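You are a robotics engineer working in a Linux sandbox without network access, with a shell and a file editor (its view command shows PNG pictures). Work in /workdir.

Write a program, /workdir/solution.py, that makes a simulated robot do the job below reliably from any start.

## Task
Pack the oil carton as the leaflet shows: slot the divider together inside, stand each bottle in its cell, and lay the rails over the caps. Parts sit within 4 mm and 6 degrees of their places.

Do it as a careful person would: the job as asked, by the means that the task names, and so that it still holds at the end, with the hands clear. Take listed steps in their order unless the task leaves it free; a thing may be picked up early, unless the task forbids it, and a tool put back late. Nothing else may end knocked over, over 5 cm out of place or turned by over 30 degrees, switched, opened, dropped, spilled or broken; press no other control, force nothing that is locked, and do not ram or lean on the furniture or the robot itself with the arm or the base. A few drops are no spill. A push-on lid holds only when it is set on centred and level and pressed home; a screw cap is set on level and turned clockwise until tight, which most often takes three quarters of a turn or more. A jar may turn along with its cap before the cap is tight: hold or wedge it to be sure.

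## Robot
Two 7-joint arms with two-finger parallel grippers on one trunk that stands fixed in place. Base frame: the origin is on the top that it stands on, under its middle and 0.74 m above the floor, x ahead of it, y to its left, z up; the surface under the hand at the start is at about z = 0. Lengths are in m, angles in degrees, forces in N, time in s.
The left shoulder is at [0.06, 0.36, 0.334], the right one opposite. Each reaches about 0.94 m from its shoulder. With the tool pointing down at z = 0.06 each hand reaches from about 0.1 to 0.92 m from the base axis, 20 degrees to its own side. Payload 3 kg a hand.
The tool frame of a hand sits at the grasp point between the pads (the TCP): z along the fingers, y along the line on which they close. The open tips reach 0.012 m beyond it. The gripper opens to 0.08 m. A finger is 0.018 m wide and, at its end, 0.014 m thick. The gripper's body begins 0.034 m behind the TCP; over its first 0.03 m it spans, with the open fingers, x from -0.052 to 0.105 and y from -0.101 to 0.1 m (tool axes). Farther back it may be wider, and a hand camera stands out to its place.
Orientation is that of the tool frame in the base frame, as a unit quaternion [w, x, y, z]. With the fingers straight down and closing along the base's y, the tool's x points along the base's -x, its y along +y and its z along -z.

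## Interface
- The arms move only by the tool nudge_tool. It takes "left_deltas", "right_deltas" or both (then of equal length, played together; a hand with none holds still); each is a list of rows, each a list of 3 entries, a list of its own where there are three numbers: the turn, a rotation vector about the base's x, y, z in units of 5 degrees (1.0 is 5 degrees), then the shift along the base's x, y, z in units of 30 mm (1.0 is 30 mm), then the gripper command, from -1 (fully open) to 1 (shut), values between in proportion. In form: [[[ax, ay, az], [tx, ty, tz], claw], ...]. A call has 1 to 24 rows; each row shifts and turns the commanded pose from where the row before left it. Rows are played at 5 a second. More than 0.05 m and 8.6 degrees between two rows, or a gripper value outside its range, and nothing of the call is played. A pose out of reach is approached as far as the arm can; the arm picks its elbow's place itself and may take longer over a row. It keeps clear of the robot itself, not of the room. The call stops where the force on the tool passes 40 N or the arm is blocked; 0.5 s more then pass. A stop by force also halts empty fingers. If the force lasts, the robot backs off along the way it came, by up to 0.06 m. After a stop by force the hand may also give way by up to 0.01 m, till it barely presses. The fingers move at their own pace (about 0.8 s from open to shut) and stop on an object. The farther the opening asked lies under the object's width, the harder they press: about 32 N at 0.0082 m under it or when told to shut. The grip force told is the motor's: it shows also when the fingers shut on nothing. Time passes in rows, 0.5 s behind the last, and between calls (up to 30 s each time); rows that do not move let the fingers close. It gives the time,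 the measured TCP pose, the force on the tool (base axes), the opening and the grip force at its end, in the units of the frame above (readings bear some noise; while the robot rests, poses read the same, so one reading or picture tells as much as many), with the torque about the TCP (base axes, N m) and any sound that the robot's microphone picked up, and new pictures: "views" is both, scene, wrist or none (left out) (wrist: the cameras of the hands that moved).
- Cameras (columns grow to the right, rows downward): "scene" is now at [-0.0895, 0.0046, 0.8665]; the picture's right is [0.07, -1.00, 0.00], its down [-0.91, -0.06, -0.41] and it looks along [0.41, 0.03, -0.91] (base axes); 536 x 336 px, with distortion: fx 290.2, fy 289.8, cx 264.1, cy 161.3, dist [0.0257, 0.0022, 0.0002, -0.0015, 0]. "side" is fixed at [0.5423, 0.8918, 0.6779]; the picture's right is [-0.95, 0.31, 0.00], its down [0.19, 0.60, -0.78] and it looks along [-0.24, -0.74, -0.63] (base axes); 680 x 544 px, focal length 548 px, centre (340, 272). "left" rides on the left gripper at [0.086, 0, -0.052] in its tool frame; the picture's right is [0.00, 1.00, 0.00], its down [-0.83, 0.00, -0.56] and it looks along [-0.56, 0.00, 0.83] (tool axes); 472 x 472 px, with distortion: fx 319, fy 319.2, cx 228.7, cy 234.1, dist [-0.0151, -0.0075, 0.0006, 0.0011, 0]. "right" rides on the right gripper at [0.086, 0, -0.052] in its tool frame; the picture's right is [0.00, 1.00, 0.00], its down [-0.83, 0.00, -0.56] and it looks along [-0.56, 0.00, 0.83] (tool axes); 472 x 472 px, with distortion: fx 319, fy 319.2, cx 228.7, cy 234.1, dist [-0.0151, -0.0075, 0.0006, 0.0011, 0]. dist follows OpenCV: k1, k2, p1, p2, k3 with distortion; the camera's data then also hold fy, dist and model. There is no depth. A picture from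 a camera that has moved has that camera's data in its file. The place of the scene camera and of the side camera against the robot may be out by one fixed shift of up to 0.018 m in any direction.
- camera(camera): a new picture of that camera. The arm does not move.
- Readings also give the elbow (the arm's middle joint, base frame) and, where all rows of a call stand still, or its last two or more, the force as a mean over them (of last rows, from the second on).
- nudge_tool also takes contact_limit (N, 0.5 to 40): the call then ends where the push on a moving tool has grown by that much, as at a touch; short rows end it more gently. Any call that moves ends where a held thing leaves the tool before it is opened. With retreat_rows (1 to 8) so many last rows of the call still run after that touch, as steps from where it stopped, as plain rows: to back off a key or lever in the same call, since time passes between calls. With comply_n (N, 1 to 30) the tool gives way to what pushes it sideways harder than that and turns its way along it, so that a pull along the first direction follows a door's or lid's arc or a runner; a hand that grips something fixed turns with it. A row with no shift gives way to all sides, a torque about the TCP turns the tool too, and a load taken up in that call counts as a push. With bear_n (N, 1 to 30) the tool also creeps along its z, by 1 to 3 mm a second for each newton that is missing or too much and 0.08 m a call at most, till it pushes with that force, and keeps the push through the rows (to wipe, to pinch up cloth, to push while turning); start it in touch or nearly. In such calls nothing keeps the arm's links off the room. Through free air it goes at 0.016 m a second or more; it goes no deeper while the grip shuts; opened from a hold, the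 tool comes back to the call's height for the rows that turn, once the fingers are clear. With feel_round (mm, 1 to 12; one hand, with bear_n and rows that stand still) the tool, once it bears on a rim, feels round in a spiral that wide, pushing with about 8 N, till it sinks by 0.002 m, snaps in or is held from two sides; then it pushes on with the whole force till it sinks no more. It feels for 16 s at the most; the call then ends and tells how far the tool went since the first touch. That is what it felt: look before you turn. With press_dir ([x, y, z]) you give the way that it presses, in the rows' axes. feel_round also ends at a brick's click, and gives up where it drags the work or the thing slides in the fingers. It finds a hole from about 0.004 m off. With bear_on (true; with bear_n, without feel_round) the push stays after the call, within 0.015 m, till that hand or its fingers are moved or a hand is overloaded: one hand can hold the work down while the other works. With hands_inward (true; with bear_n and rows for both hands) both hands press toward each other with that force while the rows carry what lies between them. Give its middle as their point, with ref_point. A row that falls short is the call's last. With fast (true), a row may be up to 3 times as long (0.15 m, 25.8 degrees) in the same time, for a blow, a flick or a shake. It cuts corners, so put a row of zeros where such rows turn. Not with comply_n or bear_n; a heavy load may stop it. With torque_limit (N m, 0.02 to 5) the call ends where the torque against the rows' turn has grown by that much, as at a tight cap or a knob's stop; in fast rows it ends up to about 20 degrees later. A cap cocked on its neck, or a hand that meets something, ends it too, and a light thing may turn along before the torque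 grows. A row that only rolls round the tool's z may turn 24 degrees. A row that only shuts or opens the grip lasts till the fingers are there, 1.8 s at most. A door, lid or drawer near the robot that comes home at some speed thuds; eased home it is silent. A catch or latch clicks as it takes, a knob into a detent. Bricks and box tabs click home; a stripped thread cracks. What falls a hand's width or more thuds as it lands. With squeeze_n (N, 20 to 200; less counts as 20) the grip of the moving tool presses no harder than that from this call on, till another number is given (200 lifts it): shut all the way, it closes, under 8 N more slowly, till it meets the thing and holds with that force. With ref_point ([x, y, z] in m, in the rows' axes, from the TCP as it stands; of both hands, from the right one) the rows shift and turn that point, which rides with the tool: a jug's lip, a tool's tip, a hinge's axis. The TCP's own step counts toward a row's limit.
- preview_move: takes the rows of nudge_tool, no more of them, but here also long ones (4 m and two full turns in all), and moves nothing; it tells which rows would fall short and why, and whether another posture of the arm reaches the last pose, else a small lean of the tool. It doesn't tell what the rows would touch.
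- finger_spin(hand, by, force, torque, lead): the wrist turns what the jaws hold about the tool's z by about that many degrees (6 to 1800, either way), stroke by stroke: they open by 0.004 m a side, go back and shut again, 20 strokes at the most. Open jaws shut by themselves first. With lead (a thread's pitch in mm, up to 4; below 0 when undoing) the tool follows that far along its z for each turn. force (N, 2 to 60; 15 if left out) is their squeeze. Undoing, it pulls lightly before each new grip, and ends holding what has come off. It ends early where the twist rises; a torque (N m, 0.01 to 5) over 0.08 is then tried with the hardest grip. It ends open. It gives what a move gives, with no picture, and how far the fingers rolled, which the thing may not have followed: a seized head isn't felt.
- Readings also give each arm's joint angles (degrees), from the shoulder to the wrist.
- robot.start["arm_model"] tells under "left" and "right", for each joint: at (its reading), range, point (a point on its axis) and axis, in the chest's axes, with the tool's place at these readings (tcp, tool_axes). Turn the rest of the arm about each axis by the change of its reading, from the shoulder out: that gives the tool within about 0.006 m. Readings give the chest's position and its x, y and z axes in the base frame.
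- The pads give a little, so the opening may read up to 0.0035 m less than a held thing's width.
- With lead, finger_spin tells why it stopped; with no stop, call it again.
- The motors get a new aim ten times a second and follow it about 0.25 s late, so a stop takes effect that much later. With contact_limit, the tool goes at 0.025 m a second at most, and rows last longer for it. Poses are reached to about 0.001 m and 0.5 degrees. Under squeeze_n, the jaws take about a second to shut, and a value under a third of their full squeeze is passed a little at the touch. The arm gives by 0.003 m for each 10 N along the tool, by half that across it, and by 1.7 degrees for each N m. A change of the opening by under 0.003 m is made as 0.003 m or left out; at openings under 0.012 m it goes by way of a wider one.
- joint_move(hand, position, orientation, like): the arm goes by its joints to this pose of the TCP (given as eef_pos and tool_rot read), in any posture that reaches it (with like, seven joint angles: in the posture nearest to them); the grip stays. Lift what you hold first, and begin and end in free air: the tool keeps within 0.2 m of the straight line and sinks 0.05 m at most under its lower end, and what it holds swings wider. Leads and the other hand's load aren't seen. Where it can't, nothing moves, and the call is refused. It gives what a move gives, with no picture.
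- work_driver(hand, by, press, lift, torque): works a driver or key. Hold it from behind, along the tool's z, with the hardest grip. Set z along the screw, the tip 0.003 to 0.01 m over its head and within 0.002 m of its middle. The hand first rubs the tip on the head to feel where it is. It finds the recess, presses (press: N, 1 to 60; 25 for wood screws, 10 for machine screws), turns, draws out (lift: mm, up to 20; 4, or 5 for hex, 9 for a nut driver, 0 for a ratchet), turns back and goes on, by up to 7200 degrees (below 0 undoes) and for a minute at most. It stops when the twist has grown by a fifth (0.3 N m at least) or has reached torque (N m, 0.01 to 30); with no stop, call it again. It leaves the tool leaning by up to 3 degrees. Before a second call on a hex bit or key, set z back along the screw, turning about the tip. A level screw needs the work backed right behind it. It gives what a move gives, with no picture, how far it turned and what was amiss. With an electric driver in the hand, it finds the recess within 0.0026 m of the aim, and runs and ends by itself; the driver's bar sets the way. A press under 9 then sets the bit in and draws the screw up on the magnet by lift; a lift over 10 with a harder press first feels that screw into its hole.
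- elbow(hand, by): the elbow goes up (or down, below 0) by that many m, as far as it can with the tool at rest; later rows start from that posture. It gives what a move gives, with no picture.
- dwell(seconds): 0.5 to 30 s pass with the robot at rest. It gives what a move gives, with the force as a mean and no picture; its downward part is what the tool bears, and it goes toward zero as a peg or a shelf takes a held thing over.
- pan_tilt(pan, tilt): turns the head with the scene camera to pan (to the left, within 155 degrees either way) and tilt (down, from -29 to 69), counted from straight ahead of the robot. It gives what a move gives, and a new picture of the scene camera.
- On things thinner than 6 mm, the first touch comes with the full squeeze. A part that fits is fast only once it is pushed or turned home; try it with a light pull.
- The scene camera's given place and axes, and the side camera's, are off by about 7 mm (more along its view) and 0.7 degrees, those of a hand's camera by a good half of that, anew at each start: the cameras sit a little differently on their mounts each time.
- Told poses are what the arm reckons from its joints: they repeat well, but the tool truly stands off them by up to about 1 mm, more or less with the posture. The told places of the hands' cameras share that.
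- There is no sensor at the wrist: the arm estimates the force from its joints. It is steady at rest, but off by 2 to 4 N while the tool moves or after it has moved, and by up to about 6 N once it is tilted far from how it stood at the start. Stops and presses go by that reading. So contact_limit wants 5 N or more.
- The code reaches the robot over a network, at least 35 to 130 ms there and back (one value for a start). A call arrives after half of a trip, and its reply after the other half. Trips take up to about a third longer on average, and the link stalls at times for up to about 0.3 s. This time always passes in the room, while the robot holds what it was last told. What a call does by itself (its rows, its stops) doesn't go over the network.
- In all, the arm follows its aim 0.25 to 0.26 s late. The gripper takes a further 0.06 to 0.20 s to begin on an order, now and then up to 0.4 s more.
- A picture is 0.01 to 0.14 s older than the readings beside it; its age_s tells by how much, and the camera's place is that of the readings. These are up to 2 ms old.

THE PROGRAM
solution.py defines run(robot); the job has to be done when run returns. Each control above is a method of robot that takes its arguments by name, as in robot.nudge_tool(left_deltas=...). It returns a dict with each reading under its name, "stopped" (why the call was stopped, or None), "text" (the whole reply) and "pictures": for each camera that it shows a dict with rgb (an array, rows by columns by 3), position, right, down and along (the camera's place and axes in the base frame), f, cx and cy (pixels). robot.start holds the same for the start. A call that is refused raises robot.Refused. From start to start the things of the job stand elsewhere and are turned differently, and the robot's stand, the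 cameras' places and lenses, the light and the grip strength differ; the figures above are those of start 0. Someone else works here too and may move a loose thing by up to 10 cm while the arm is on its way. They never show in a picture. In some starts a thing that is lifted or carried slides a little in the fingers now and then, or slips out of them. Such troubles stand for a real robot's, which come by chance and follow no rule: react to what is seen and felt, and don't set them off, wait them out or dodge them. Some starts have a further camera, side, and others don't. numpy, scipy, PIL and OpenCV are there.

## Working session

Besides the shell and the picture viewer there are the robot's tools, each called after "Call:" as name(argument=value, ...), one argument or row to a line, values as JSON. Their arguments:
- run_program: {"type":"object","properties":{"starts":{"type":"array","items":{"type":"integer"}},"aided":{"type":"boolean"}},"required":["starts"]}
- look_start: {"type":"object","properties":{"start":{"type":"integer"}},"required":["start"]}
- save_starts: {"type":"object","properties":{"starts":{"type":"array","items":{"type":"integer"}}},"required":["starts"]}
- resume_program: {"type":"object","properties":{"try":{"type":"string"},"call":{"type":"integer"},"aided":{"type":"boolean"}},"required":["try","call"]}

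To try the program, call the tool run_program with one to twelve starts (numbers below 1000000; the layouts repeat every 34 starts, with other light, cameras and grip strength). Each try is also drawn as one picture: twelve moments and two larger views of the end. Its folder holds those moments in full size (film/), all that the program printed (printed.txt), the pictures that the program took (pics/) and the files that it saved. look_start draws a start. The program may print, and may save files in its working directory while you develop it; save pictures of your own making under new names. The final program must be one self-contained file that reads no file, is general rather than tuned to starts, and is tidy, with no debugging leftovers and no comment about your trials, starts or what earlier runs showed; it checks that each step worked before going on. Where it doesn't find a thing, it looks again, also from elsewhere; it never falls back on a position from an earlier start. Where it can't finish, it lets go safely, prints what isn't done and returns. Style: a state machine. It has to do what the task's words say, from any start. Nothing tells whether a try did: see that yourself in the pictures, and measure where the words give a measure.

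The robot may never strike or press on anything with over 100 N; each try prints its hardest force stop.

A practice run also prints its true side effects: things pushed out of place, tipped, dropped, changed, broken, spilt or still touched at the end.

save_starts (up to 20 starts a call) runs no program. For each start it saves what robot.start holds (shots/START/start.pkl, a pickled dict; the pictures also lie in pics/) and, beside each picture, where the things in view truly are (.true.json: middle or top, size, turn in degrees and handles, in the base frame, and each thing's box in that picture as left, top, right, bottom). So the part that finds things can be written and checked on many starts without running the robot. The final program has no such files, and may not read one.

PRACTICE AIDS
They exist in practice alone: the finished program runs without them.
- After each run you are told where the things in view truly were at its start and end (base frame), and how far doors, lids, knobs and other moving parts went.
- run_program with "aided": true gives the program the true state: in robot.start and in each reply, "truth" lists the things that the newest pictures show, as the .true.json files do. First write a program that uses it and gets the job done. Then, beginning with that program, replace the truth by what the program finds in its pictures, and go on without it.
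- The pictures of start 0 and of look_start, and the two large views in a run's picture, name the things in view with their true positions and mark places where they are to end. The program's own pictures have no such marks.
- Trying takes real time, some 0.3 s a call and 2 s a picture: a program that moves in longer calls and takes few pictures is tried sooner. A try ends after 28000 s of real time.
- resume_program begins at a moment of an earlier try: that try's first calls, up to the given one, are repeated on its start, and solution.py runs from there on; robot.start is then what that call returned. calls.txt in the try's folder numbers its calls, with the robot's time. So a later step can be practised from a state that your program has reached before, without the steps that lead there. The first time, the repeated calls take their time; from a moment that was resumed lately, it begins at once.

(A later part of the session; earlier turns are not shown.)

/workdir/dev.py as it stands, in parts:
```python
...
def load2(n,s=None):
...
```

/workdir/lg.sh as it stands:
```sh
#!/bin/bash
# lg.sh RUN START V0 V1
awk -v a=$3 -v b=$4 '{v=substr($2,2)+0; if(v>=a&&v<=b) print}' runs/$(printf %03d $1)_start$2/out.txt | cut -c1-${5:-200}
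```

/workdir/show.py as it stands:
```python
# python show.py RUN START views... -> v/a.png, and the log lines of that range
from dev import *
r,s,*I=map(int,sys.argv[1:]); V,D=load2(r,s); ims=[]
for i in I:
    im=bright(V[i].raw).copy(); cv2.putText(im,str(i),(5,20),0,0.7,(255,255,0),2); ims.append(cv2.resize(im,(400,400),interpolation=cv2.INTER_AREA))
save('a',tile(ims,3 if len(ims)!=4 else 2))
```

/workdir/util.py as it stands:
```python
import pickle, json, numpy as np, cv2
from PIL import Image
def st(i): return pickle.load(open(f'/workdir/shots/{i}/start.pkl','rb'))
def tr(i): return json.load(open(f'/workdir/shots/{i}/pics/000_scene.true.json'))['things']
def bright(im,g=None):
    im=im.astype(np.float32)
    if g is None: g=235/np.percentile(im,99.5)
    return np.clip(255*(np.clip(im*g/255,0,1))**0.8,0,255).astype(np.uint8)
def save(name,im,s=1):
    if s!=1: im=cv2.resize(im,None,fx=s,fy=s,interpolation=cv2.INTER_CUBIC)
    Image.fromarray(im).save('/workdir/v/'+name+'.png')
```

```bash
cd /workdir && cat src/c_find.py
```

```text
# ---------------------------------------------------------------- finding the parts

# How far a part may shift (x, y, z) and turn (about x, y, z) from where it is expected.
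STANDING = (0.01, 0.01, 0, 0, 0, 0)
LYING = (0.02, 0.02, 0, 0, 0, 8)
PERCHED = (0.005, 0.005, 0.004, 3, 4, 3)
SHIFTED = (0.003, 0.0004, 0.003, 0, 0, 0)
SLID = (0.003, 0.0004, 0.003, 0.3, 5, 0.4)
SWUNG = (0, 0.0004, 0, 0.3, 5, 0.4)

# How far, in pixels, edges are sought in the rounds of a fit.
NEAR = (4, 2, 2)
FAR = (14, 8, 4, 2, 2)


def ring(radius, z, count=24):
    angles = np.linspace(0, 2 * np.pi, count, endpoint=False)
    return np.stack([radius * np.cos(angles), radius * np.sin(angles), np.full(count, z)], -1)


def box_corners(size):
    return lattice((-size[0] / 2, size[0] / 2), (-size[1] / 2, size[1] / 2), (0, size[2]))


def bottle_hull():
    return np.vstack([ring(BOTTLE_RADIUS, 0), ring(BOTTLE_RADIUS, BOTTLE_SHOULDER), ring(CAP_RADIUS, BOTTLE_HEIGHT)])


def arc(radius, z, angles, way):
    """Points and tangents on a level circle; way is 1 for anticlockwise and -1 for clockwise."""
    c, s = np.cos(angles), np.sin(angles)
    return np.stack([radius * c, radius * s, z + 0 * c], -1), way * np.stack([-s, c, 0 * c], -1)


def joined(*curves):
    return tuple(np.vstack(part) for part in zip(*curves))


def grazing(radius, eye):
    """The bearing of the point eye from the z axis, and how far round a cylinder it sees to either side."""
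    return np.arctan2(eye[1], eye[0]), np.arccos(min(1.0, radius / np.hypot(*eye[:2])))


def flanks(radius, bottom, top, eye):
    """The two straight sides of a cylinder's silhouette."""
    facing, graze = grazing(radius, eye)
    left, right = (radius * np.array([np.cos(facing + a), np.sin(facing + a)]) for a in (-graze, graze))
    return segments([((*left, top), (*left, bottom)), ((*right, bottom), (*right, top))], 0.003, 0.003)


def cap_outline(eye):
    """Silhouette of the cap of a bottle that stands at the origin, seen from the point eye."""
    facing, graze = grazing(CAP_RADIUS, eye)
    angles = np.linspace(-np.pi, np.pi, 40, endpoint=False)
    top, bottom = BOTTLE_HEIGHT - 0.0006, BOTTLE_HEIGHT - CAP_HEIGHT + 0.0003
    rims = [arc(CAP_RADIUS - 0.0003, z, facing + angles[(np.abs(angles) < graze) == near], np.sign(eye[2] - z))
            for z, near in ((bottom, eye[2] > bottom), (top, eye[2] < top))]
    return joined(*rims) if graze < 1.2 else joined(*rims, flanks(CAP_RADIUS, bottom, top, eye))


def body_outlines(view, tint, eye, pixels):
    """A bottle's body: the edges of its white label and its flanks or, from steeply above, its shoulder."""
    facing = np.arctan2(eye[1], eye[0]) + np.linspace(-0.9, 0.9, 16)
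    out = np.hypot(*eye[:2]) / BOTTLE_RADIUS
    if out < 1.8:
        yield Outline(view, tint, *arc(BOTTLE_RADIUS, BOTTLE_SHOULDER * (out < 1.1), facing, 1), pixels, 0.015)
        return
    yield Outline(view, view.whiteness, *joined(*(arc(BOTTLE_RADIUS, z, facing, way) for z, way in zip(LABEL, (1, -1)))), pixels)
    if out > 4:
        bands = (0, LABEL[0]), (LABEL[1], BOTTLE_SHOULDER)
        yield Outline(view, tint, *joined(*(flanks(BOTTLE_RADIUS, *band, eye) for band in bands)), pixels, 0.015, tolerance=1.5)


def rail_outline(width):
    corners = np.array([(1, 1, 2), (-1, 1, 2), (-1, -1, 2), (1, -1, 2)]) * (RAIL[0], width, RAIL[2]) / 2
    lines = list(zip(corners, np.roll(corners, -1, 0)))
    return joined(segments(lines[0::2], 0.006, 0.004), segments(lines[1::2], 0.002, 0.004))


def fit_part(views, kind, frame, spread, radii, held=False):
    """Fits the frame of a bottle or a rail. A held one shifts and turns in the tool's axes.

    A bottle is fitted by its cap, and by its body too where it may have turned or is seen from the side.
    """
    pivot = views[0].tool if held else frame if kind == "rail" else pose(frame[:3, 3])
    local = inverse(pivot) @ frame
    loose = np.flatnonzero(spread)
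    tints = [view.tint("card" if kind == "rail" else kind) for view in views]

    def frame_at(x):
        move = np.zeros(6)
        move[loose] = x
        return pivot @ pose(move[:3], turn(move[3:])) @ local

    def outlines(x):
        for view, tint in zip(views, tints):
            def pixels(at, points, view=view):
                return view.project(apply(frame_at(at), points))
            eye = apply(inverse(frame_at(x)), view.camera[:3, 3])
            if kind == "rail":
                yield Outline(view, tint, *rail_outline(view.opening + PAD_GIVE if held else RAIL[1]), pixels, 0.025, tolerance=2.3)
            else:
                bottle = [Outline(view, tint, *cap_outline(eye), pixels, 0.025)]
                if any(spread[3:]) or eye[2] - BOTTLE_HEIGHT < 0.5 * np.hypot(*eye[:2]):
                    bottle += body_outlines(view, tint, eye, pixels)
                tolerance = max(1.0, 0.0005 * view.focal[0] / np.linalg.norm(eye - BOTTLE_HEIGHT * UP))
                yield from (replace(outline, tolerance=tolerance * outline.tolerance) for outline in bottle)

    fit = fit_outlines(outlines, np.zeros(len(loose)), np.array(spread)[loose], radii)
    return replace(fit, x=frame_at(fit.x))


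def on_side(spot):
    """Frame of a bottle that lies with its middle over the spot and its cap towards the spot's yaw."""
    return spot_pose(spot, BOTTLE_RADIUS) @ pose((-BOTTLE_HEIGHT / 2, 0, 0), turn([0, 90, 0]))


def is_upright(frame):
    return frame[2, 2] > 0.7


def fit_bottle(view, colour, frame):
    """Frame and score of a bottle that stands or lies near the given frame."""
    spread = STANDING if is_upright(frame) else LYING
    fit = max((fit_part([view], colour, frame, spread, radii) for radii in (NEAR, FAR)), key=lambda fit: fit.support)
    return fit.x, fit.support


def bare_share(view, frame, end=0.093):
    """The share of the top of a rail at the frame, as far along it as end, that does not show even card."""
    points = apply(frame, lattice(np.linspace(-0.093, end, 32), (-0.008, 0.008), (RAIL[2],)))
    tints = sample(view.tint("card"), view.project(points))[view.sees(points)]
    return np.mean(np.abs(tints - np.median(tints)) > 0.5 * np.median(tints)) if len(tints) > 12 else 1


def fit_rail(view, frame, spread):
    """Frame and score of a rail that lies near the given frame or some way off along it."""
    def scored(along, radii):
        fit = fit_part([view], "rail", frame @ pose((along, 0, 0)), spread, radii)
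        return fit.x, fit.support - 3 * bare_share(view, fit.x) - 0.1 * (along != 0)

    found = [scored(0, NEAR), scored(0, FAR)]
    if max(score for _, score in found) < 0.9:
        found += [scored(side * along, FAR) for along in np.arange(0.008, 0.09, 0.008) for side in (-1, 1)]
    return max(found, key=lambda item: item[1])


def fit_held(view, kind, in_hand, spread, search=False):
    """Frame in the tool and score of a held bottle or rail. With search, it may have slid and turned far."""
    def fit_from(frame, radii=(10, 5, 3, 2)):
        return fit_part([view], kind, frame, spread, radii, held=True)

    def score(fit):
        pads = apply(inverse(fit.x), view.tool[:3, 3])[0]
        return fit.support - (2 * bare_share(view, fit.x, max(pads - 0.01, -0.08)) if kind == "rail" else 0)

    fits = [fit_from(view.tool @ in_hand, radii) for radii in ((3, 2, 2), FAR)]
    if search and max(map(score, fits)) < 0.85:
        fits += [fit_from(view.tool @ pose((0, 0, depth), turn([0, pitch, 0])) @ in_hand)
                 for depth, pitch in lattice((0, 0.006), range(-30, 31, 6))]
    near = len(fits)
    if search and kind == "rail" and max(map(score, fits)) < 0.85:
        in_line = max(fits, key=lambda fit: fit.support).x
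        fits += [fit_from(in_line @ pose((along, 0, 0))) for along in np.arange(-0.015, 0.09, 0.003)]
    merits = [score(fit) * min(1, fit.seen / max(fits[0].seen, 0.1)) - 0.06 * (i > 0) - 0.08 * (i >= near) for i, fit in enumerate(fits)]
    best = fits[np.argmax(merits)]
    return inverse(view.tool) @ best.x, score(best)


def find_bottles(views, plan, z=0.0):
    """Upright bottles that stand at height z, as (colour, frame), the surest first."""
    radius = np.hypot(*plan.kernel(0.017))
    disc, rim = radius < 0.0095, (radius > 0.0125) & (radius < 0.016)
    found = []
    for colour in COLOURS:
        total, count = np.zeros((2,) + plan.x.shape)
        for view in views:
            top, shown = plan.lay(view, view.tint(colour), z + BOTTLE_HEIGHT)
            shoulder, _ = plan.lay(view, view.tint(colour), z + BOTTLE_SHOULDER + 0.005)
            score = np.minimum(plan.mean(top, disc) - 0.5 * np.maximum(plan.mean(top, rim), 0), 5 * plan.mean(shoulder, disc))
            shown = plan.mean(shown, radius < 0.013) > 0.99
            total, count = total + score * shown, count + shown
        score = total / np.maximum(count, 1)
        for at in plan.peaks(score, 0.4, 0.03, 6):
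            place = np.array([plan.x[at], plan.y[at]])
            seeing = [view for view in views if view.sees(np.r_[place, z + BOTTLE_HEIGHT])] or views
            fits = [fit_part([view], colour, pose((*place, z)), STANDING, NEAR) for view in seeing]
            frames = [fit.x for fit in fits if fit.support > 0.6]
            if len(frames) >= len(fits) / 2:
                found.append((score[at] + len(frames) / len(fits), colour, np.mean(frames, axis=0)))
    return [item[1:] for item in sorted(found, key=lambda item: -item[0])]


def best_turned(plan, yaws, score_at, floor, apart, most):
    """Spots at which a template scores best, over the given yaws."""
    best, best_yaw = np.full(plan.x.shape, -np.inf), np.zeros(plan.x.shape)
    for yaw in yaws:
        score = score_at(yaw)
        best_yaw[score > best] = yaw
        best = np.maximum(best, score)
    return [(np.array([plan.x[at], plan.y[at], best_yaw[at]]), best[at]) for at in plan.peaks(best, floor, apart, most)]


def blend(plan, views, feature, z):
    """Mean of a feature over the views at height z, and where any of them shows the grid."""
    laid = [plan.lay(view, feature(view), z) for view in views]
    count = sum(shown.astype(np.float32) for _, shown in laid)
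    return sum(values * shown for values, shown in laid) / np.maximum(count, 1), count > 0


def inside(u, v, length, width):
    return (np.abs(u) < length / 2) & (np.abs(v) < width / 2)


def find_fallen(views, plan):
    """Bottles that lie on their side, as (colour, frame)."""
    found = []
    for colour in COLOURS:
        tinted, _ = blend(plan, views, lambda view: np.clip(view.tint(colour) / 0.15, 0, 1), BOTTLE_RADIUS)

        def score_at(yaw):
            u, v = plan.kernel(0.07, yaw)
            up = u + BOTTLE_HEIGHT / 2
            bottle = inside(u, v, BOTTLE_HEIGHT, 2 * np.where(up < BOTTLE_SHOULDER, BOTTLE_RADIUS, CAP_RADIUS))
            label = bottle & (up > LABEL[0]) & (up < LABEL[1])
            halo = inside(u, v, BOTTLE_HEIGHT + 0.024, 0.06) & ~bottle
            return plan.mean(tinted, bottle & ~label) - plan.mean(tinted, halo | label)

        for spot, score in best_turned(plan, range(0, 360, 12), score_at, 0.4, 0.05, 20):
            frame = on_side(spot)
            seeing = [view for view in views if view.sees(apply(frame, bottle_hull())).mean() > 0.7]
            fit = fit_part(seeing, colour, frame, LYING, (6, 4, 2, 2)) if seeing else None
            say('fallen', colour, spot * MM, round(score, 2), len(seeing), fit and round(fit.support, 2))  #D
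            if fit is not None and fit.support > 0.7:
                found.append((colour, fit.x))
    return found


def find_carton(views, plan):
    """The best fit of the carton's outline among the large brown or dark patches."""
    spots = []
    for feature in (View.brown, View.solid):
        patches, shown = blend(plan, views, feature, CARTON[2] * 0.8)
        patches = np.where(shown, patches, 0.5)

        def score_at(yaw):
            u, v = plan.kernel(0.16, yaw)
            body = inside(u, v, *CARTON[:2])
            return plan.mean(patches, body) - plan.mean(patches, inside(u, v, *CARTON[:2] + 0.04) & ~body)

        spots += [spot for spot, _ in best_turned(plan, range(0, 180, 5), score_at, 0.25, 0.03, 4)]
    fits = []
    for spot in spots:
        seeing = [view for view in views if view.sees(apply(spot_pose(spot), box_corners(CARTON))).mean() > 0.45]
        if seeing:
            fit = fit_carton(seeing, spot, (24, 16, 10, 6, 3), (0.03, 0.03, 10))
            fit.support = np.mean([fit_carton([view], fit.x).support for view in seeing])
            fits.append(fit)
    return max(fits, key=lambda fit: fit.support, default=None)


def cleared(view, image, hulls):
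    """The image with nothing left where the convex bodies show."""
    mask = np.ones_like(image)
    for hull in hulls:
        view.hide(hull, mask)
    return image * mask


def find_rails(views, plan, known):
    """Frames of rails that lie on the table, away from the known things' hulls, the surest first."""
    card, shown = blend(plan, views, lambda v: cleared(v, np.clip(v.tint("card") / 0.6, 0, 1) * v.brown(), known), RAIL[2])
    card = np.where(shown, card, 0.5)

    def score_at(yaw):
        u, v = plan.kernel(0.115, yaw)
        top = inside(u, v, *RAIL[:2] - 0.003)
        halo = inside(u, v, *RAIL[:2] + 0.03) & ~inside(u, v, *RAIL[:2] + 0.008)
        return plan.mean(card, top) - plan.mean(card, halo)

    found = []
    for spot, score in best_turned(plan, range(0, 180, 3), score_at, 0.5, 0.04, 12):
        seeing = [view for view in views if view.sees(apply(spot_pose(spot), box_corners(RAIL))).mean() > 0.45]
        if seeing and not any(inside(*apply(inverse(frame), (*spot[:2], 0))[:2], *RAIL[:2] + 0.01) for frame in found):
            fit = fit_part(seeing, "rail", spot_pose(spot), LYING, (10, 6, 3, 2))
            if score + fit.support > 1.35:
                found.append(fit.x)
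    return found


def find_rack(views, plan, known):
    """Rough spot of the rack: brown strips beside grey ones, away from the known things' hulls."""
    brown, _ = blend(plan, views, lambda view: cleared(view, view.brown(), known), 0.04)
    solid, _ = blend(plan, views, lambda view: cleared(view, view.solid(), known), 0.04)

    def score_at(yaw):
        u, v = plan.kernel(0.17, yaw)
        long, short = inside(u, v - 0.052, 0.205, 0.05), inside(u, v + 0.03, 0.144, 0.1)
        halo = inside(u, v, 0.25, 0.21) & ~inside(u, v - 0.052, 0.215, 0.07) & ~inside(u, v, 0.16, 0.18)
        return np.minimum(plan.mean(brown, long), plan.mean(solid, short)) - plan.mean(solid, halo)

    found = best_turned(plan, range(-180, 180, 6), score_at, 0.4, 0.1, 1)
    return found[0][0] if found else None


def flute_scores(view, kind, frames, reach, masked=True):
    """How well the flutes on a strip's top edge match the picture.

    The flutes are a wave with a crest at the strip's middle. Rows of the result belong to
    the frames, columns to lengthwise shifts of up to reach.
    """
    n, r = round(STRIP_LENGTH[kind] / 2 / FLUTE_STEP), round(reach / FLUTE_STEP)
    period = round(FLUTE_PITCH[kind] / FLUTE_STEP) | 1
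    x = np.arange(-n - r - period, n + r + period + 1) * FLUTE_STEP
    crests = frames[:, :3] @ (*FLUTE_CREST, STRIP_HEIGHT, 1)
    pixels = view.project(crests[:, None] + x[:, None] * frames[:, None, :3, 0])
    light = sample(view.log_light, pixels)
    seen = np.float32(cv2.blur(sample(view.free if masked else np.ones_like(view.free), pixels), (period, 1)) > 0.99)
    ripple = cv2.blur(light - cv2.blur(light, (period, 1)), (3, 1)) * seen
    ripple /= np.sqrt(cv2.blur(ripple ** 2, (period, 1)) + 0.08 ** 2)
    x = np.arange(-n, n + 1) * FLUTE_STEP
    fluted = np.float32([np.abs(x[:, None] - TOP_SLOTS[kind]).min(1, initial=1) > 0.005])
    wave = fluted * np.float32(np.cos(2 * np.pi * x / FLUTE_PITCH[kind]))
    score = 2 * cv2.filter2D(ripple, -1, wave) - 0.4 * cv2.filter2D(seen, -1, fluted)
    return score[:, n + period:-n - period] / fluted.sum()


def moved_frames(frame, moves):
    """The strip's frame after moves (lengthwise, sideways, up, pitch, yaw) about the middle of its top edge."""
    steps = np.tile(np.eye(4), (len(moves), 1, 1))
    steps[:, :3, :3] = turn(np.c_[np.zeros(len(moves)), moves[:, 3:]])
    steps[:, :3, 3] = moves[:, :3] + STRIP_HEIGHT * (UP - steps[:, :3, 2])
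    return frame @ steps


def fit_strip(view, kind, frame, reach, masked=True):
    """The strip's frame within reach (lengthwise, sideways, up, pitch, yaw) of the given one, and its score."""
    steps = np.array([0.0007, 0.001, 0.8, 0.5])
    counts = np.ceil(np.array(reach[1:]) / steps)
    move = np.zeros(4)
    for _ in range(5):
        moves = move + lattice(*(np.arange(-c, c + 1) for c in counts)) * steps
        frames = moved_frames(frame, np.insert(moves, 0, 0, axis=1))
        scores = flute_scores(view, kind, frames, reach[0], masked)
        rows, best = np.arange(len(moves)), scores[:, 1:-1].argmax(1) + 1
        shift, rise = summit(*(scores[rows, best + k] for k in (-1, 0, 1)))
        i = (scores[rows, best] + rise).argmax()
        move, counts, steps = moves[i], np.minimum(counts, 2), steps / 2
    return frames[i] @ pose(((best[i] + shift[i] - scores.shape[1] // 2) * FLUTE_STEP, 0, 0)), scores[i, best[i]] + rise[i]


def track_strip(reference, start, view, kind, guess):
    """A held strip's frame in the tool, and the match, by comparing its top edge with how it showed at start."""
    x = np.arange(-STRIP_LENGTH[kind] / 2 - 0.001, STRIP_LENGTH[kind] / 2 + 0.001, FLUTE_STEP)
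    edge = np.stack(np.broadcast_arrays(x, np.array([[-0.0008], [0.0], [0.0008]]), STRIP_HEIGHT), -1)

    def ripples(seen_by, frames):
        pixels = seen_by.project(edge.reshape(-1, 3) @ frames[:, :3, :3].swapaxes(1, 2) + frames[:, None, :3, 3],
                                 camera_mount(seen_by.eye.error)).reshape(-1, len(x), 2)
        light = sample(seen_by.log_light, pixels)
        seen = cv2.blur(sample(np.ones_like(seen_by.log_light), pixels), (15, 1)) > 0.99
        return ((light - cv2.blur(light, (15, 1))) * seen).reshape(len(frames), -1), seen.reshape(len(frames), -1)

    template, known = ripples(reference, start[None])
    kept = known.reshape(3, -1).any(0)
    x, edge, template = x[kept], edge[:, kept], template.reshape(3, -1)[:, kept].ravel()
    steps, counts, move = np.array([0.0012, 0.0015, 1.5]), (10, 6, 8), np.zeros(3)
    for _ in range(7):
        moves = move + lattice(*(np.arange(-c, c + 1) for c in counts)) * steps
        frames = moved_frames(guess, np.insert(moves, (1, 3), 0, axis=1))
        values, seen = ripples(view, frames)
        match = values @ template / np.sqrt((values ** 2).sum(1) * ((seen + 0.2 * ~seen) @ template ** 2) + 1e-9)
        move, steps, counts = moves[match.argmax()], steps / 2, (2, 3, 3)
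    return frames[match.argmax()], match.max()


def summit(before, peak, after):
    """Place and extra height of the top of the parabola through three values."""
    slope = (after - before) / 2
    place = np.clip(-slope / np.minimum(before - 2 * peak + after, -1e-9), -1, 1)
    return place, slope * place / 2


def rack_frame(spot, index):
    return spot_pose(spot, RACK_TOP - STRIP_HEIGHT) @ pose((0, (index - 2) * RACK_PITCH, 0))


def fit_rack(view, spot, indices, reach=0.04, turn_reach=14):
    """The rack's spot from the strips that stand in it, and how clearly they show."""
    step = 0.0007
    r, pitch = round(reach / step), round(RACK_PITCH / step)
    best = (-np.inf, spot)
    for yaw in spot[2] + np.arange(-turn_reach, turn_reach + 0.1, 0.7):
        total = 0
        for kind in {RACK_ORDER[i] for i in indices}:
            rows = [(i - 2) * pitch for i in indices if RACK_ORDER[i] == kind]
            frames = np.tile(rack_frame((*spot[:2], yaw), 2), (max(rows) - min(rows) + 2 * r + 1, 1, 1))
            frames[:, :3, 3] += np.arange(min(rows) - r, max(rows) + r + 1)[:, None] * step * frames[0, :3, 1]
            scores = flute_scores(view, kind, frames, reach)
            total = total + sum(scores[row - min(rows):][:2 * r + 1] for row in rows) / len(indices)
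        j, i = np.unravel_index(total.argmax(), total.shape)
        if total[j, i] > best[0]:
            centre = apply(spot_pose((*spot[:2], yaw)), ((i - total.shape[1] // 2) * FLUTE_STEP, (j - r) * step, 0))
            best = (total[j, i], np.r_[centre[:2], yaw])
    return best[1], best[0]


def leaflet_frame(spot):
    """Frame at the middle of the leaflet's foot: x up its face, z out of it."""
    return spot_pose(spot, LEAFLET_FOOT) @ pose(axes=turn([0, -LEAFLET_LEAN, 0]))


def find_leaflet(views):
    """Fit of the spot of the leaflet's foot: roughly by its three by three brown drawings, then by its outline."""
    plan = Plan((0.40, -0.45), (0.62, 0.45), 0.008)
    feet = np.stack([plan.x, plan.y, 0 * plan.x], -1)[..., None, :]
    browns = [cv2.blur(view.brown(), (15, 15)) for view in views]
    rows, columns = (0.047, 0.132, 0.215), (-0.135, 0, 0.135)
    gaps = list(itertools.product(rows, (-0.2, -0.068, 0.068, 0.2))) + list(itertools.product((0.002, 0.095), columns))

    def brownness(yaw, places):
        points = feet + apply(leaflet_frame((0, 0, yaw)), [(u, y, 0) for u, y in places])
        total = count = 0
        for view, brown in zip(views, browns):
            pixels = view.project(points)
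            shown = sample(view.free, pixels)
            total, count = total + (sample(brown, pixels) * shown).sum(-1), count + shown.sum(-1)
        return total / (count + 2)

    def score_at(yaw):
        return brownness(yaw, itertools.product(rows, columns)) - brownness(yaw, gaps)

    corners = np.array([(1, 0.5, 0), (0, 0.5, 0), (0, -0.5, 0), (1, -0.5, 0)]) * (*LEAFLET, 0)
    edges = segments(list(zip(corners, np.roll(corners, -1, 0))), 0.012, 0.01)
    outlines = [Outline(view, view.tint("paper"), *edges, lambda at, points, v=view: v.project(apply(leaflet_frame(at), points)),
                        0.015, tolerance=2.5) for view in views]
    fits = [fit_outlines(lambda _: outlines, spot, (0.03, 0.03, 6), (14, 8, 4, 3, 2))
            for spot, _ in best_turned(plan, range(-20, 21, 4), score_at, -1, 0.06, 4)]
    return max(fits, key=lambda fit: fit.support)


def find_wall(views, leaflet):
    """How far ahead the wall stands, from the shadow line along its foot on both sides of the leaflet."""
    plan = Plan((0.62, -0.7), (0.80, 0.7), 0.002)
    total = count = 0
    for view in views:
        light, shown = plan.lay(view, view.log_light, 0)
        shown = shown[:, 4:] & shown[:, :-4] & (np.abs(plan.y[:, 4:] - leaflet[1]) > 0.3)
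        total, count = total + (np.clip(light[:, 4:] - light[:, :-4], -0.2, 0.2) * shown).sum(0), count + shown.sum(0)
    rise = total / (count + 50)
    return plan.x[0, rise.argmax()] if rise.max() > 0.05 else NEAREST_WALL
```

```bash
cd /workdir && ./lg.sh 19 181 35 45 200 | grep -v fallen; ./lg.sh 19 181 136 215 170 | grep -v -e fallen -e find_carton -e 'route' -e '-- LOCATE' -e '-- CHOOSE' -e 'survey'; python show.py 19 181 36 37 38 141 142 150 178 179 195
```

```text
#120 v35 sight short 0.95 [0.61 0.04 0.  ] [0.   0.   0.03]
#123 v35 grip [-0.06 -0.2   0.19] 0.0024
#125 v36 route right 2 [62.6 54.5  9.2 56.8 -0.7 73.1 59.7] [ 59.15  14.28  15.98 123.19  -7.18  51.12  -7.32]
#128 v36 -- INSERT
#129 v37 held 0.85 [ 7.76  0.   -2.18] [ 0.   -0.05  0.  ] 2.4
#129 v37 carton True [-0.37  0.09  0.05] 0.98 [-0.39  0.09  0.06] 0.98 [0.12 0.08 0.08]
#131 v37 NOTE nudge_tool {'stopped': "stopped in row 13 (right hand): the force on the tool changed by as much as was asked; the commanded pose now lies on the row's line, as far along as the tool got
#132 v38 held 0.95 [-7.16  0.   -1.46] [0.   7.38 0.  ] 2.4
#132 v38 at seat [-14.44   0.01  61.19] [ 0.13  7.71 -0.14]
#133 v38 -- INSERT
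#134 v39 held 0.95 [-7.22  0.   -1.43] [0.   7.41 0.  ] 2.4
#134 v39 carton False [ 0.9  -1.19 -0.16] 0.65 [ 0.76 -3.19 -0.65] 0.93 [0.12 0.34 0.14]
#134 v39 route right 2 [ 57.3  13.3  17.6 124.9  -7.3  50.6  -7.4] [ 49.51  10.08  16.68 120.33  31.39  66.82  52.13]
#137 v40 overlook [ 0.02 -2.18 -0.8 ] 0.98 [0.16 0.1  0.08]
#137 v40 route right 2 [ 49.4  10.1  16.9 120.3  31.2  66.7  52.2] [ 57.76  10.57  16.57 129.84  -4.79  40.7   -8.67]
#140 v40 -- INSERT
#141 v41 held 0.96 [-7.17  0.   -1.46] [0.   7.41 0.  ] 2.4
#141 v41 carton True [ 0.81 -1.03  0.19] 0.96 [ 0.81 -1.39  0.16] 0.96 [0.13 0.33 0.14]
#145 v42 held 0.95 [-7.11  0.   -1.49] [0.   7.41 0.  ] 2.4
#145 v42 at seat [0.15 0.21 1.88] [ 0.11  0.01 -0.04]
#149 v43 carton True [ 0.45 -1.23 -0.43] 0.95 [ 0.4  -1.69 -0.54] 0.95 [0.12 0.29 0.12]
#149 v43 sight short 0.96 [0.22 0.35 0.62] [ 0.   0.4 -0. ]
#149 v43 -- CHOOSE
#149 v43 plan blue left 6.8 hold 2 [346.76 257.05] [ 18. -20.   6. 158.  -6.  61. -18.] slot
#149 v43 route right 2 [ 54.6  10.7  19.6 130.   -5.4  40.6  -8.5] [-39.28 -39.   -10.92 141.14  -7.01  77.43 -26.25]
#154 v44 sight blue 1.0 [ 1.06 -0.2   0.  ] [0. 0. 0.]
#156 v45 sight blue 1.0 [-0.02 -0.28  0.  ] [0. 0. 0.]
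#159 v45 grip [-0.45  0.3   0.9 ] 0.0216
#496 v137 shifts 0.0483 1.0
#496 v137 held 1.0 [0. 0. 0.] [0. 0. 0.] 30.0
#498 v137 -- INSERT
#499 v138 shifts 0.3563 1.0
#499 v138 held 1.0 [0. 0. 0.] [0. 0. 0.] 30.0
#499 v138 carton True [ 0.36 -0.23  0.05] 1.0 [ 0.39 -0.3   0.06] 1.0 [0.17 0.33 0.13]
#503 v139 shifts 0.5382 1.0
#503 v139 held 1.0 [0. 0. 0.] [0. 0. 0.] 30.0
#503 v139 at seat [-0.51 -0.3   0.73] [ 0.09 -0.19  0.04]
#507 v140 carton True [ 0.15 -0.27 -0.06] 0.99 [ 0.16 -0.28 -0.07] 0.99 [0.11 0.09 0.08]
#507 v140 sight rail 1.0 [-0.24 -0.33  0.  ] [0.   0.   0.02]
#507 v140 plan rail left 16.2 hold 48 [171.94 674.32] [-44.  -3. -12. 150. -35.  71. -25.] slot
#510 v141 sight rail 1.0 [0.27 0.19 0.  ] [ 0.    0.   -0.03]
#512 v142 sight rail 1.0 [-0.01 -0.19  0.  ] [ 0.    0.   -0.04]
#514 v142 NOTE nudge_tool {'stopped': "stopped in row 4 (left hand): the force on the tool changed by as much as was asked; the commanded pose now lies on the row's line,
#514 v142 grip [ 3.13 -0.06 -4.64] 0.042
#517 v142 -- SURVEY
#531 v148 plan rail left 18.8 hold 48 [172.45 674.42] [-43.   8. -15. 136. -33.  72. -30.] slot
#534 v149 sight rail 1.0 [-0.06  0.26  0.  ] [ 0.    0.   -0.07]
#536 v150 sight rail 1.0 [-0.08 -0.1   0.  ] [0.   0.   0.05]
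#538 v150 NOTE nudge_tool {'stopped': "stopped in row 4 (left hand): the force on the tool changed by as much as was asked; the commanded pose now lies on the row's line,
#538 v150 grip [ 3.31  0.32 -4.76] 0.042
#541 v150 -- SURVEY
#555 v156 plan rail left 22.6 hold 48 [171.89 673.48] [-10.  -5. -46. 150. -37.  72. -24.] slot
#558 v157 sight rail 1.0 [0.46 1.24 0.  ] [ 0.    0.   -0.07]
#560 v158 sight rail 1.0 [0.12 0.05 0.  ] [0.   0.   0.03]
#562 v158 NOTE nudge_tool {'stopped': "stopped in row 4 (left hand): the force on the tool changed by as much as was asked; the commanded pose now lies on the row's line,
#562 v158 grip [ 3.74  0.3  -4.32] 0.042
#565 v158 -- SURVEY
#579 v164 plan rail left 24.5 hold 48 [172.19 674.08] [-78.  -4.  22. 150. -33.  70. -27.] slot
#582 v165 sight rail 1.0 [-0.36  0.85  0.  ] [ 0.   0.  -0.1]
#584 v166 sight rail 1.0 [ 0.33 -0.05  0.  ] [0.   0.   0.03]
#586 v166 NOTE nudge_tool {'stopped': "stopped in row 4 (left hand): the force on the tool changed by as much as was asked; the commanded pose now lies on the row's line,
#586 v166 grip [ 4.64  0.95 -4.27] 0.042
#589 v166 -- SURVEY
#603 v172 plan rail left 27.2 hold 0 [172.45 674.53] [-55. -20. -16. 165. -22.  42. -45.] [0.45 0.65]
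#606 v173 sight rail 1.0 [0.21 0.38 0.  ] [ 0.    0.   -0.05]
#608 v174 sight rail 1.0 [-0.02  0.08  0.  ] [0.   0.   0.06]
#611 v174 grip [0.01 0.69 0.  ] 0.03
#614 v176 shifts 1.6153 0.77
#614 v176 held 1.0 [-0.43 -0.05 -2.94] [-0.03  2.05 -0.35] 30.0
#616 v176 -- SET_DOWN
#617 v177 shifts 6.3132 0.8
#617 v177 held 1.0 [-0.45 -0.11 -2.96] [-0.05  2.09 -0.4 ] 30.0
#622 v177 plan rail left 15.5 hold 48 [450. 650.] [-21.  23.  -9. 112. -18.  86. -23.] slot
#625 v178 sight rail 1.0 [ 0.61 -0.02  0.  ] [0.   0.   0.03]
#627 v179 sight rail 1.0 [-0.22  0.04  0.  ] [ 0.    0.   -0.09]
#629 v179 NOTE nudge_tool {'stopped': "stopped in row 4 (left hand): the force on the tool changed by as much as was asked; the commanded pose now lies on the row's line,
#629 v179 grip [ 3.53  0.86 -4.96] 0.042
#632 v179 -- SURVEY
#646 v185 plan rail left 20.1 hold 48 [450.73 650.07] [  9.  29. -41. 112.  -6.  83. -33.] slot
#649 v186 sight rail 1.0 [-0.19  0.18  0.  ] [0.   0.   0.24]
#651 v187 sight rail 1.0 [ 0.36 -0.26  0.  ] [ 0.   0.  -0.1]
#653 v187 NOTE nudge_tool {'stopped': "stopped in row 4 (left hand): the force on the tool changed by as much as was asked; the commanded pose now lies on the row's line,
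#653 v187 grip [ 3.6   0.28 -4.6 ] 0.042
#656 v187 -- SURVEY
#670 v193 plan rail left 21.9 hold 48 [452.27 651.02] [-51.  26.  24. 110. -28.  90. -14.] slot
#673 v194 sight rail 1.0 [-0.32 -0.16  0.  ] [ 0.    0.   -0.07]
#675 v195 sight rail 1.0 [-0.32 -0.36  0.  ] [0.   0.   0.02]
#677 v195 NOTE nudge_tool {'stopped': "stopped in row 4 (left hand): the force on the tool changed by as much as was asked; the commanded pose now lies on the row's line,
#677 v195 grip [ 3.91  0.36 -4.72] 0.042
#680 v195 -- SURVEY
#694 v201 plan rail left 26.6 hold 33 [453.78 651.57] [ 25.  35. -60. 116.  10.  74. -43.] slot
#697 v202 sight rail 1.0 [ 0.18 -0.33  0.  ] [0.   0.   0.06]
#699 v203 sight rail 1.0 [-0.15  0.06  0.  ] [ 0.    0.   -0.04]
#702 v203 grip [-0.61 -0.29 -0.53] 0.03
#705 v205 shifts 0.0488 1.0
#705 v205 held 1.0 [0. 0. 0.] [0. 0. 0.] 30.0
#708 v205 -- INSERT
#709 v206 shifts 0.0419 1.0
#709 v206 held 1.0 [0. 0. 0.] [0. 0. 0.] 30.0
#709 v206 carton False [ 0.27 -0.02  0.05] 1.0 [ 0.54 -0.03  0.14] 1.0 [ 3.83 19.96  5.95]
#709 v206 sight rail 0.78 [1.03 1.02 0.  ] [ 0.    0.   -0.44]
#713 v207 shifts 0.0872 1.0
#713 v207 held 1.0 [0. 0. 0.] [0. 0. 0.] 30.0
#713 v207 at seat [0.41 0.6  0.73] [ 0.03  0.13 -0.04]
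#717 v208 carton True [ 0.2   0.76 -0.24] 1.0 [ 0.2   0.78 -0.25] 1.0 [0.23 0.12 0.09]
#717 v208 sight rail 1.0 [ 0.07 -0.06  0.  ] [0.   0.   0.17]
#717 v208 -- INSPECT
#719 v209 overlook [ 0.47 -0.03  0.12] 1.0 [ 1.37 19.96  0.62]
#719 v209 sight rail 1.0 [ 0.73 -1.13  0.  ] [0.   0.   0.37]
#719 v209 sight rail 1.0 [ 0.73 -1.13  0.  ] [0.   0.   0.37]
#719 v209 sight rail 0.99 [ 0.32 -0.86  0.  ] [ 0.  0. -0.]
#719 v209 sight rail 1.0 [ 0.23 -0.06  0.  ] [0.   0.   0.14]
#719 v209 -- FINISH
#720 v209 END cpu 234 time [1121.7]
```

View /workdir/v/a.png

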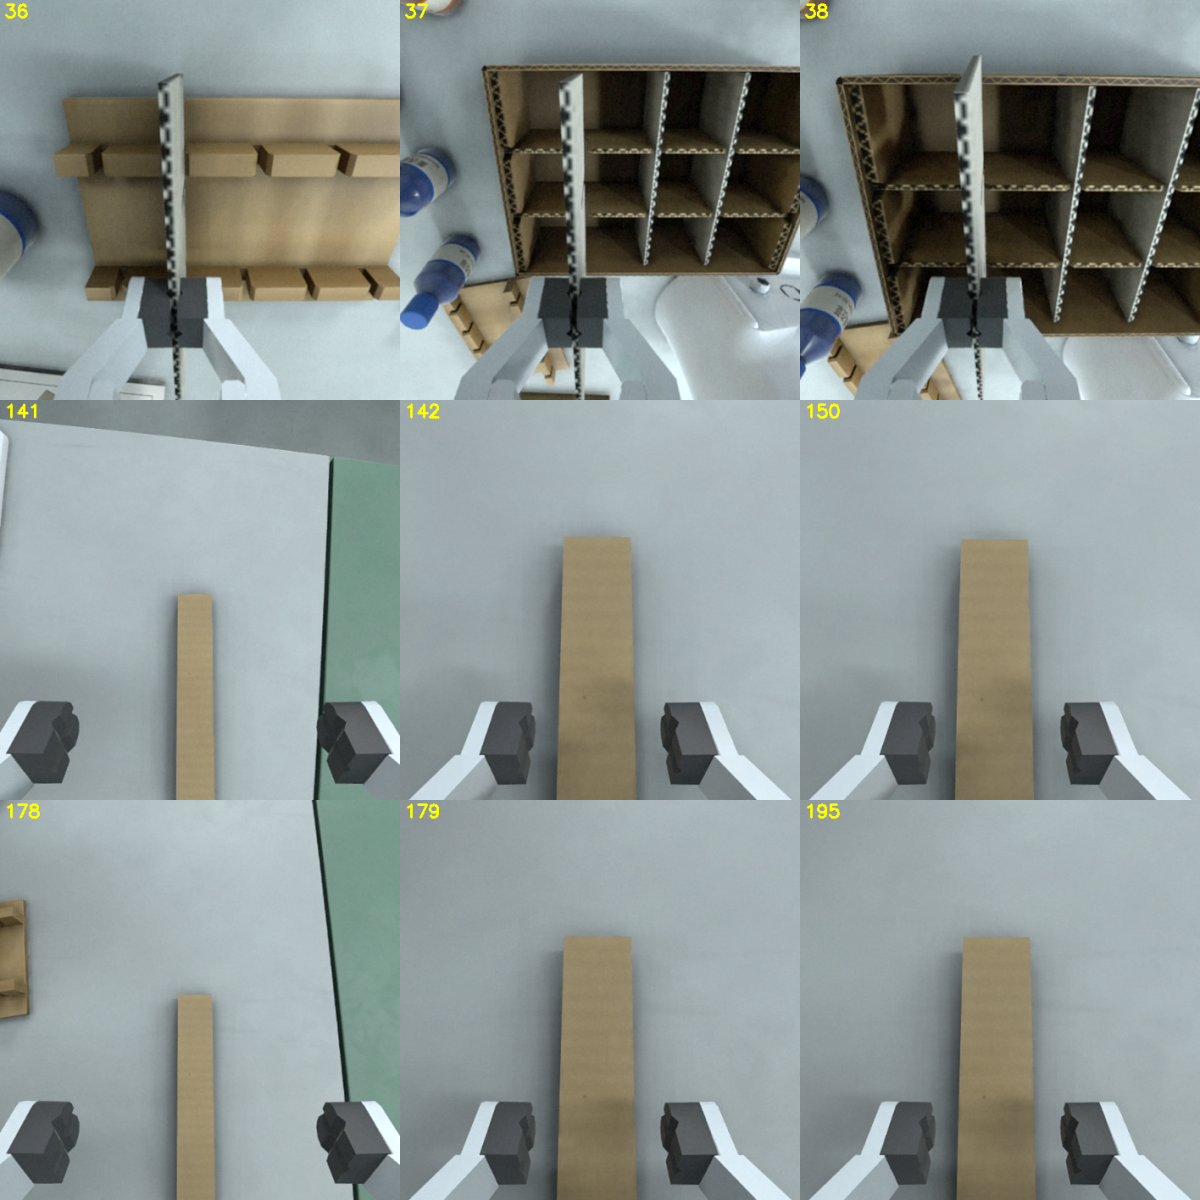

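```bash
cd /workdir && cat dev.py src/devhook.py 2>/dev/null || cat dev.py devhook.py; cat > t19.py <<'E'
from dev import *
V,D=load2(19,181)
ims=[cv2.resize(bright(V[i].raw)[60:472,150:260],None,fx=2.6,fy=2.6,interpolation=cv2.INTER_CUBIC) for i in (36,37,38,39)]
save('a',np.hstack(ims))
E
python t19.py
```

```text
import glob, sys, pickle, numpy as np, cv2
from util import st,tr,bright,save
np.set_printoptions(precision=2,suppress=True,linewidth=200)
exec(compile(''.join(open(f).read() for f in sorted(glob.glob('/workdir/src/*.py'))),'built','exec'))
open('/workdir/built','w').write(''.join(open(f).read() for f in sorted(glob.glob('/workdir/src/*.py'))))
def say(*a): pass
def keep(*a): pass
S=(35,37,38,40,43,45,46,58,62,63,66,67)
def qR(q): return Rotation.from_quat([q[1],q[2],q[3],q[0]]).as_matrix()
try: EY=pickle.load(open('/workdir/eyes.pkl','rb'))
except Exception: EY={}
def load(run,cal=True):
    L=pickle.load(open(run+'/log.pkl','rb')); eyes={h:Eye() for h in HANDS}; V={h:{} for h in HANDS}
    for h in HANDS:
        if cal and (run,h) in EY: eyes[h].error,eyes[h].white=EY[run,h]
    for n,h,r,l in L:
        V[h][n]=View(r['pictures'][h],eyes[h],pose(l[h+'_eef_pos'],qR(l[h+'_tool_rot'])),l[h+'_opening'])
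        if n=='s1': eyes[h].white=np.median(r['pictures'][h]['rgb'][60:300].reshape(-1,3),0)
    return V,eyes
def truth(s,name): return [np.r_[t['centre'][:2],t.get('yaw',0)] for t in tr(s%34) if name in t['name']]
def draw(view,pts,im=None,k=2,col=(255,0,0)):
    if im is None: im=cv2.resize(bright(view.raw),None,fx=k,fy=k,interpolation=cv2.INTER_CUBIC)
    for p in view.project(np.array(pts)): cv2.circle(im,tuple(np.int32(np.round((p+.5)*k-.5))),1,col,-1)
    return im
MM=np.array([1000,1000,1])
from PIL import Image
def run_of(n,s=None):
    return sorted(glob.glob('/workdir/runs/%03d_start%s'%(n,'*' if s is None else s)))[0]
def load2(n,s=None):
    run=run_of(n,s); D=pickle.load(open(run+'/dev.pkl','rb')); eyes={h:Eye(*D['eyes'][h]) for h in HANDS}
    files=sorted((f for f in glob.glob(run+'/pics/*.png') if '/000_' not in f and f.endswith(('left.png','right.png'))),key=lambda f:int(f.split('/')[-1].split('_')[0]))
    files=files[len(files)-len(D['views']):]
    class Lazy:
        def __len__(_): return len(D['views'])
        def __getitem__(_,i):
            m=D['views'][i]; pic=dict(m['pic']); pic['rgb']=np.array(Image.open(files[i]).convert('RGB'))
            v=View(pic,eyes[m['hand']],m['tool'],m['opening']); v.m=m; return v
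    return Lazy(),D
def tile(ims,n=3):
    ims=list(ims); h=max(i.shape[0] for i in ims); w=max(i.shape[1] for i in ims)
    ims=[np.pad(i,((0,h-i.shape[0]),(0,w-i.shape[1]),(0,0))) for i in ims]
    while len(ims)%n: ims.append(np.zeros_like(ims[0]))
    return np.vstack([np.hstack(ims[i:i+n]) for i in range(0,len(ims),n)])
def tlist(m,name=''):
    t=m['truth']; t=t['things'] if isinstance(t,dict) else t
    return [x for x in t or [] if name in x['name']]
def rim(spot,n=40,inset=0,z=None):
    c=np.array([(1,1),(-1,1),(-1,-1),(1,-1)])*(CARTON[:2]/2-inset); z=CARTON[2] if z is None else z
    return apply(spot_pose(spot),segments([((*a,z),(*b,z)) for a,b in zip(c,np.roll(c,-1,0))],0.012)[0])
import glob, sys, pickle, numpy as np, cv2
from util import st,tr,bright,save
np.set_printoptions(precision=2,suppress=True,linewidth=200)
exec(compile(''.join(open(f).read() for f in sorted(glob.glob('/workdir/src/*.py'))),'built','exec'))
open('/workdir/built','w').write(''.join(open(f).read() for f in sorted(glob.glob('/workdir/src/*.py'))))
def say(*a): pass
def keep(*a): pass
S=(35,37,38,40,43,45,46,58,62,63,66,67)
def qR(q): return Rotation.from_quat([q[1],q[2],q[3],q[0]]).as_matrix()
try: EY=pickle.load(open('/workdir/eyes.pkl','rb'))
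except Exception: EY={}
def load(run,cal=True):
    L=pickle.load(open(run+'/log.pkl','rb')); eyes={h:Eye() for h in HANDS}; V={h:{} for h in HANDS}
    for h in HANDS:
        if cal and (run,h) in EY: eyes[h].error,eyes[h].white=EY[run,h]
    for n,h,r,l in L:
        V[h][n]=View(r['pictures'][h],eyes[h],pose(l[h+'_eef_pos'],qR(l[h+'_tool_rot'])),l[h+'_opening'])
        if n=='s1': eyes[h].white=np.median(r['pictures'][h]['rgb'][60:300].reshape(-1,3),0)
    return V,eyes
def truth(s,name): return [np.r_[t['centre'][:2],t.get('yaw',0)] for t in tr(s%34) if name in t['name']]
def draw(view,pts,im=None,k=2,col=(255,0,0)):
    if im is None: im=cv2.resize(bright(view.raw),None,fx=k,fy=k,interpolation=cv2.INTER_CUBIC)
    for p in view.project(np.array(pts)): cv2.circle(im,tuple(np.int32(np.round((p+.5)*k-.5))),1,col,-1)
    return im
MM=np.array([1000,1000,1])
from PIL import Image
def run_of(n,s=None):
    return sorted(glob.glob('/workdir/runs/%03d_start%s'%(n,'*' if s is None else s)))[0]
def load2(n,s=None):
    run=run_of(n,s); D=pickle.load(open(run+'/dev.pkl','rb')); eyes={h:Eye(*D['eyes'][h]) for h in HANDS}
    files=sorted((f for f in glob.glob(run+'/pics/*.png') if '/000_' not in f and f.endswith(('left.png','right.png'))),key=lambda f:int(f.split('/')[-1].split('_')[0]))
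    files=files[len(files)-len(D['views']):]
    class Lazy:
        def __len__(_): return len(D['views'])
        def __getitem__(_,i):
            m=D['views'][i]; pic=dict(m['pic']); pic['rgb']=np.array(Image.open(files[i]).convert('RGB'))
            v=View(pic,eyes[m['hand']],m['tool'],m['opening']); v.m=m; return v
    return Lazy(),D
def tile(ims,n=3):
    ims=list(ims); h=max(i.shape[0] for i in ims); w=max(i.shape[1] for i in ims)
    ims=[np.pad(i,((0,h-i.shape[0]),(0,w-i.shape[1]),(0,0))) for i in ims]
    while len(ims)%n: ims.append(np.zeros_like(ims[0]))
    return np.vstack([np.hstack(ims[i:i+n]) for i in range(0,len(ims),n)])
def tlist(m,name=''):
    t=m['truth']; t=t['things'] if isinstance(t,dict) else t
    return [x for x in t or [] if name in x['name']]
def rim(spot,n=40,inset=0,z=None):
    c=np.array([(1,1),(-1,1),(-1,-1),(1,-1)])*(CARTON[:2]/2-inset); z=CARTON[2] if z is None else z
    return apply(spot_pose(spot),segments([((*a,z),(*b,z)) for a,b in zip(c,np.roll(c,-1,0))],0.012)[0])

import pickle, time, traceback, copy
np.set_printoptions(precision=2, suppress=True, linewidth=220)
MM = np.array([1000, 1000, 1])
DEV = {'views': [], 'keep': {}, 'job': None, 'calls': 0, 'out': None, 'last': None, 'state': ''}
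def say(*a):
    if a[0] == '--':
        DEV['state'] = a[1]
        if a[1] in ('GRASP', 'RELEASE', 'VERIFY', 'APPROACH', 'CARRY'): return
    print('#%d v%d' % (DEV['calls'], len(DEV['views']) - 1), *[round(float(x), 4) if isinstance(x, (float, np.floating)) else x for x in a], file=DEV['out'], flush=True)
def keep(name, x):
    if isinstance(x, Scene): x = dict(carton=x.carton, rack=x.rack, leaflet=x.leaflet, wall=x.wall, loose=[(p.kind, p.frame.copy()) for p in x.loose])
    DEV['keep'].setdefault(name, []).append(copy.deepcopy(x))
def logged(arm, view):
    j = DEV['job']; m = j.move
    DEV['views'].append(dict(hand=arm.name, call=DEV['calls'], tool=view.tool, opening=view.opening, state=DEV['state'], kind=m.part.kind if m else None,
        in_hand=None if arm.load is None else arm.load.in_hand.copy(), carton=None if j.scene.carton is None else j.scene.carton.copy(), slot=None if m is None or m.slot is None else j.scene.slots.index(m.slot),
        filled=[s.filled for s in j.scene.slots], truth=DEV['last'].get('truth'), pic={k: v for k, v in DEV['last']['pictures'][arm.name].items() if k != 'rgb'}))
    return view
class Spy:
    def __init__(s, robot): s.r = robot; s.start = robot.start; s.Refused = robot.Refused; s.log = []
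    def __getattr__(s, name):
        def call(**k):
            DEV['calls'] += 1
            try: reply = getattr(s.r, name)(**k)
            except s.r.Refused as e:
                say('REFUSED', name, str(e)[:150]); raise
            DEV['last'] = reply
            s.log.append((DEV['calls'], name, k, {a: b for a, b in reply.items() if a not in ('pictures', 'text')}))
            odd = {a: b for a, b in reply.items() if b is not None and not (a in ('text', 'pictures', 'time', 'truth', 'taken') or 'joints allow' in a or 'so far' in a or 'every row' in a or a.startswith(('left_', 'right_', 'chest', 'head')))}
            if odd: say('NOTE', name, str(odd)[:230])
            return reply
        return call
def dev_run(robot):
    DEV['out'] = open('out.txt', 'w'); spy = Spy(robot); t = time.process_time()
    DEV['job'] = job = Job(spy)
    try:
        if 'preset' in globals(): preset(job)
        job.run()
    except BaseException: say('CRASH', traceback.format_exc()); print('CRASH')
    say('END cpu', round(time.process_time() - t), 'time', [l[3].get('time') for l in spy.log if l[3].get('time')][-1:])
    pickle.dump(dict(views=DEV['views'], keep=DEV['keep'], log=spy.log, eyes={a.name: (a.eye.error, a.eye.white) for a in job.arms}), open('dev.pkl', 'wb'))
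```

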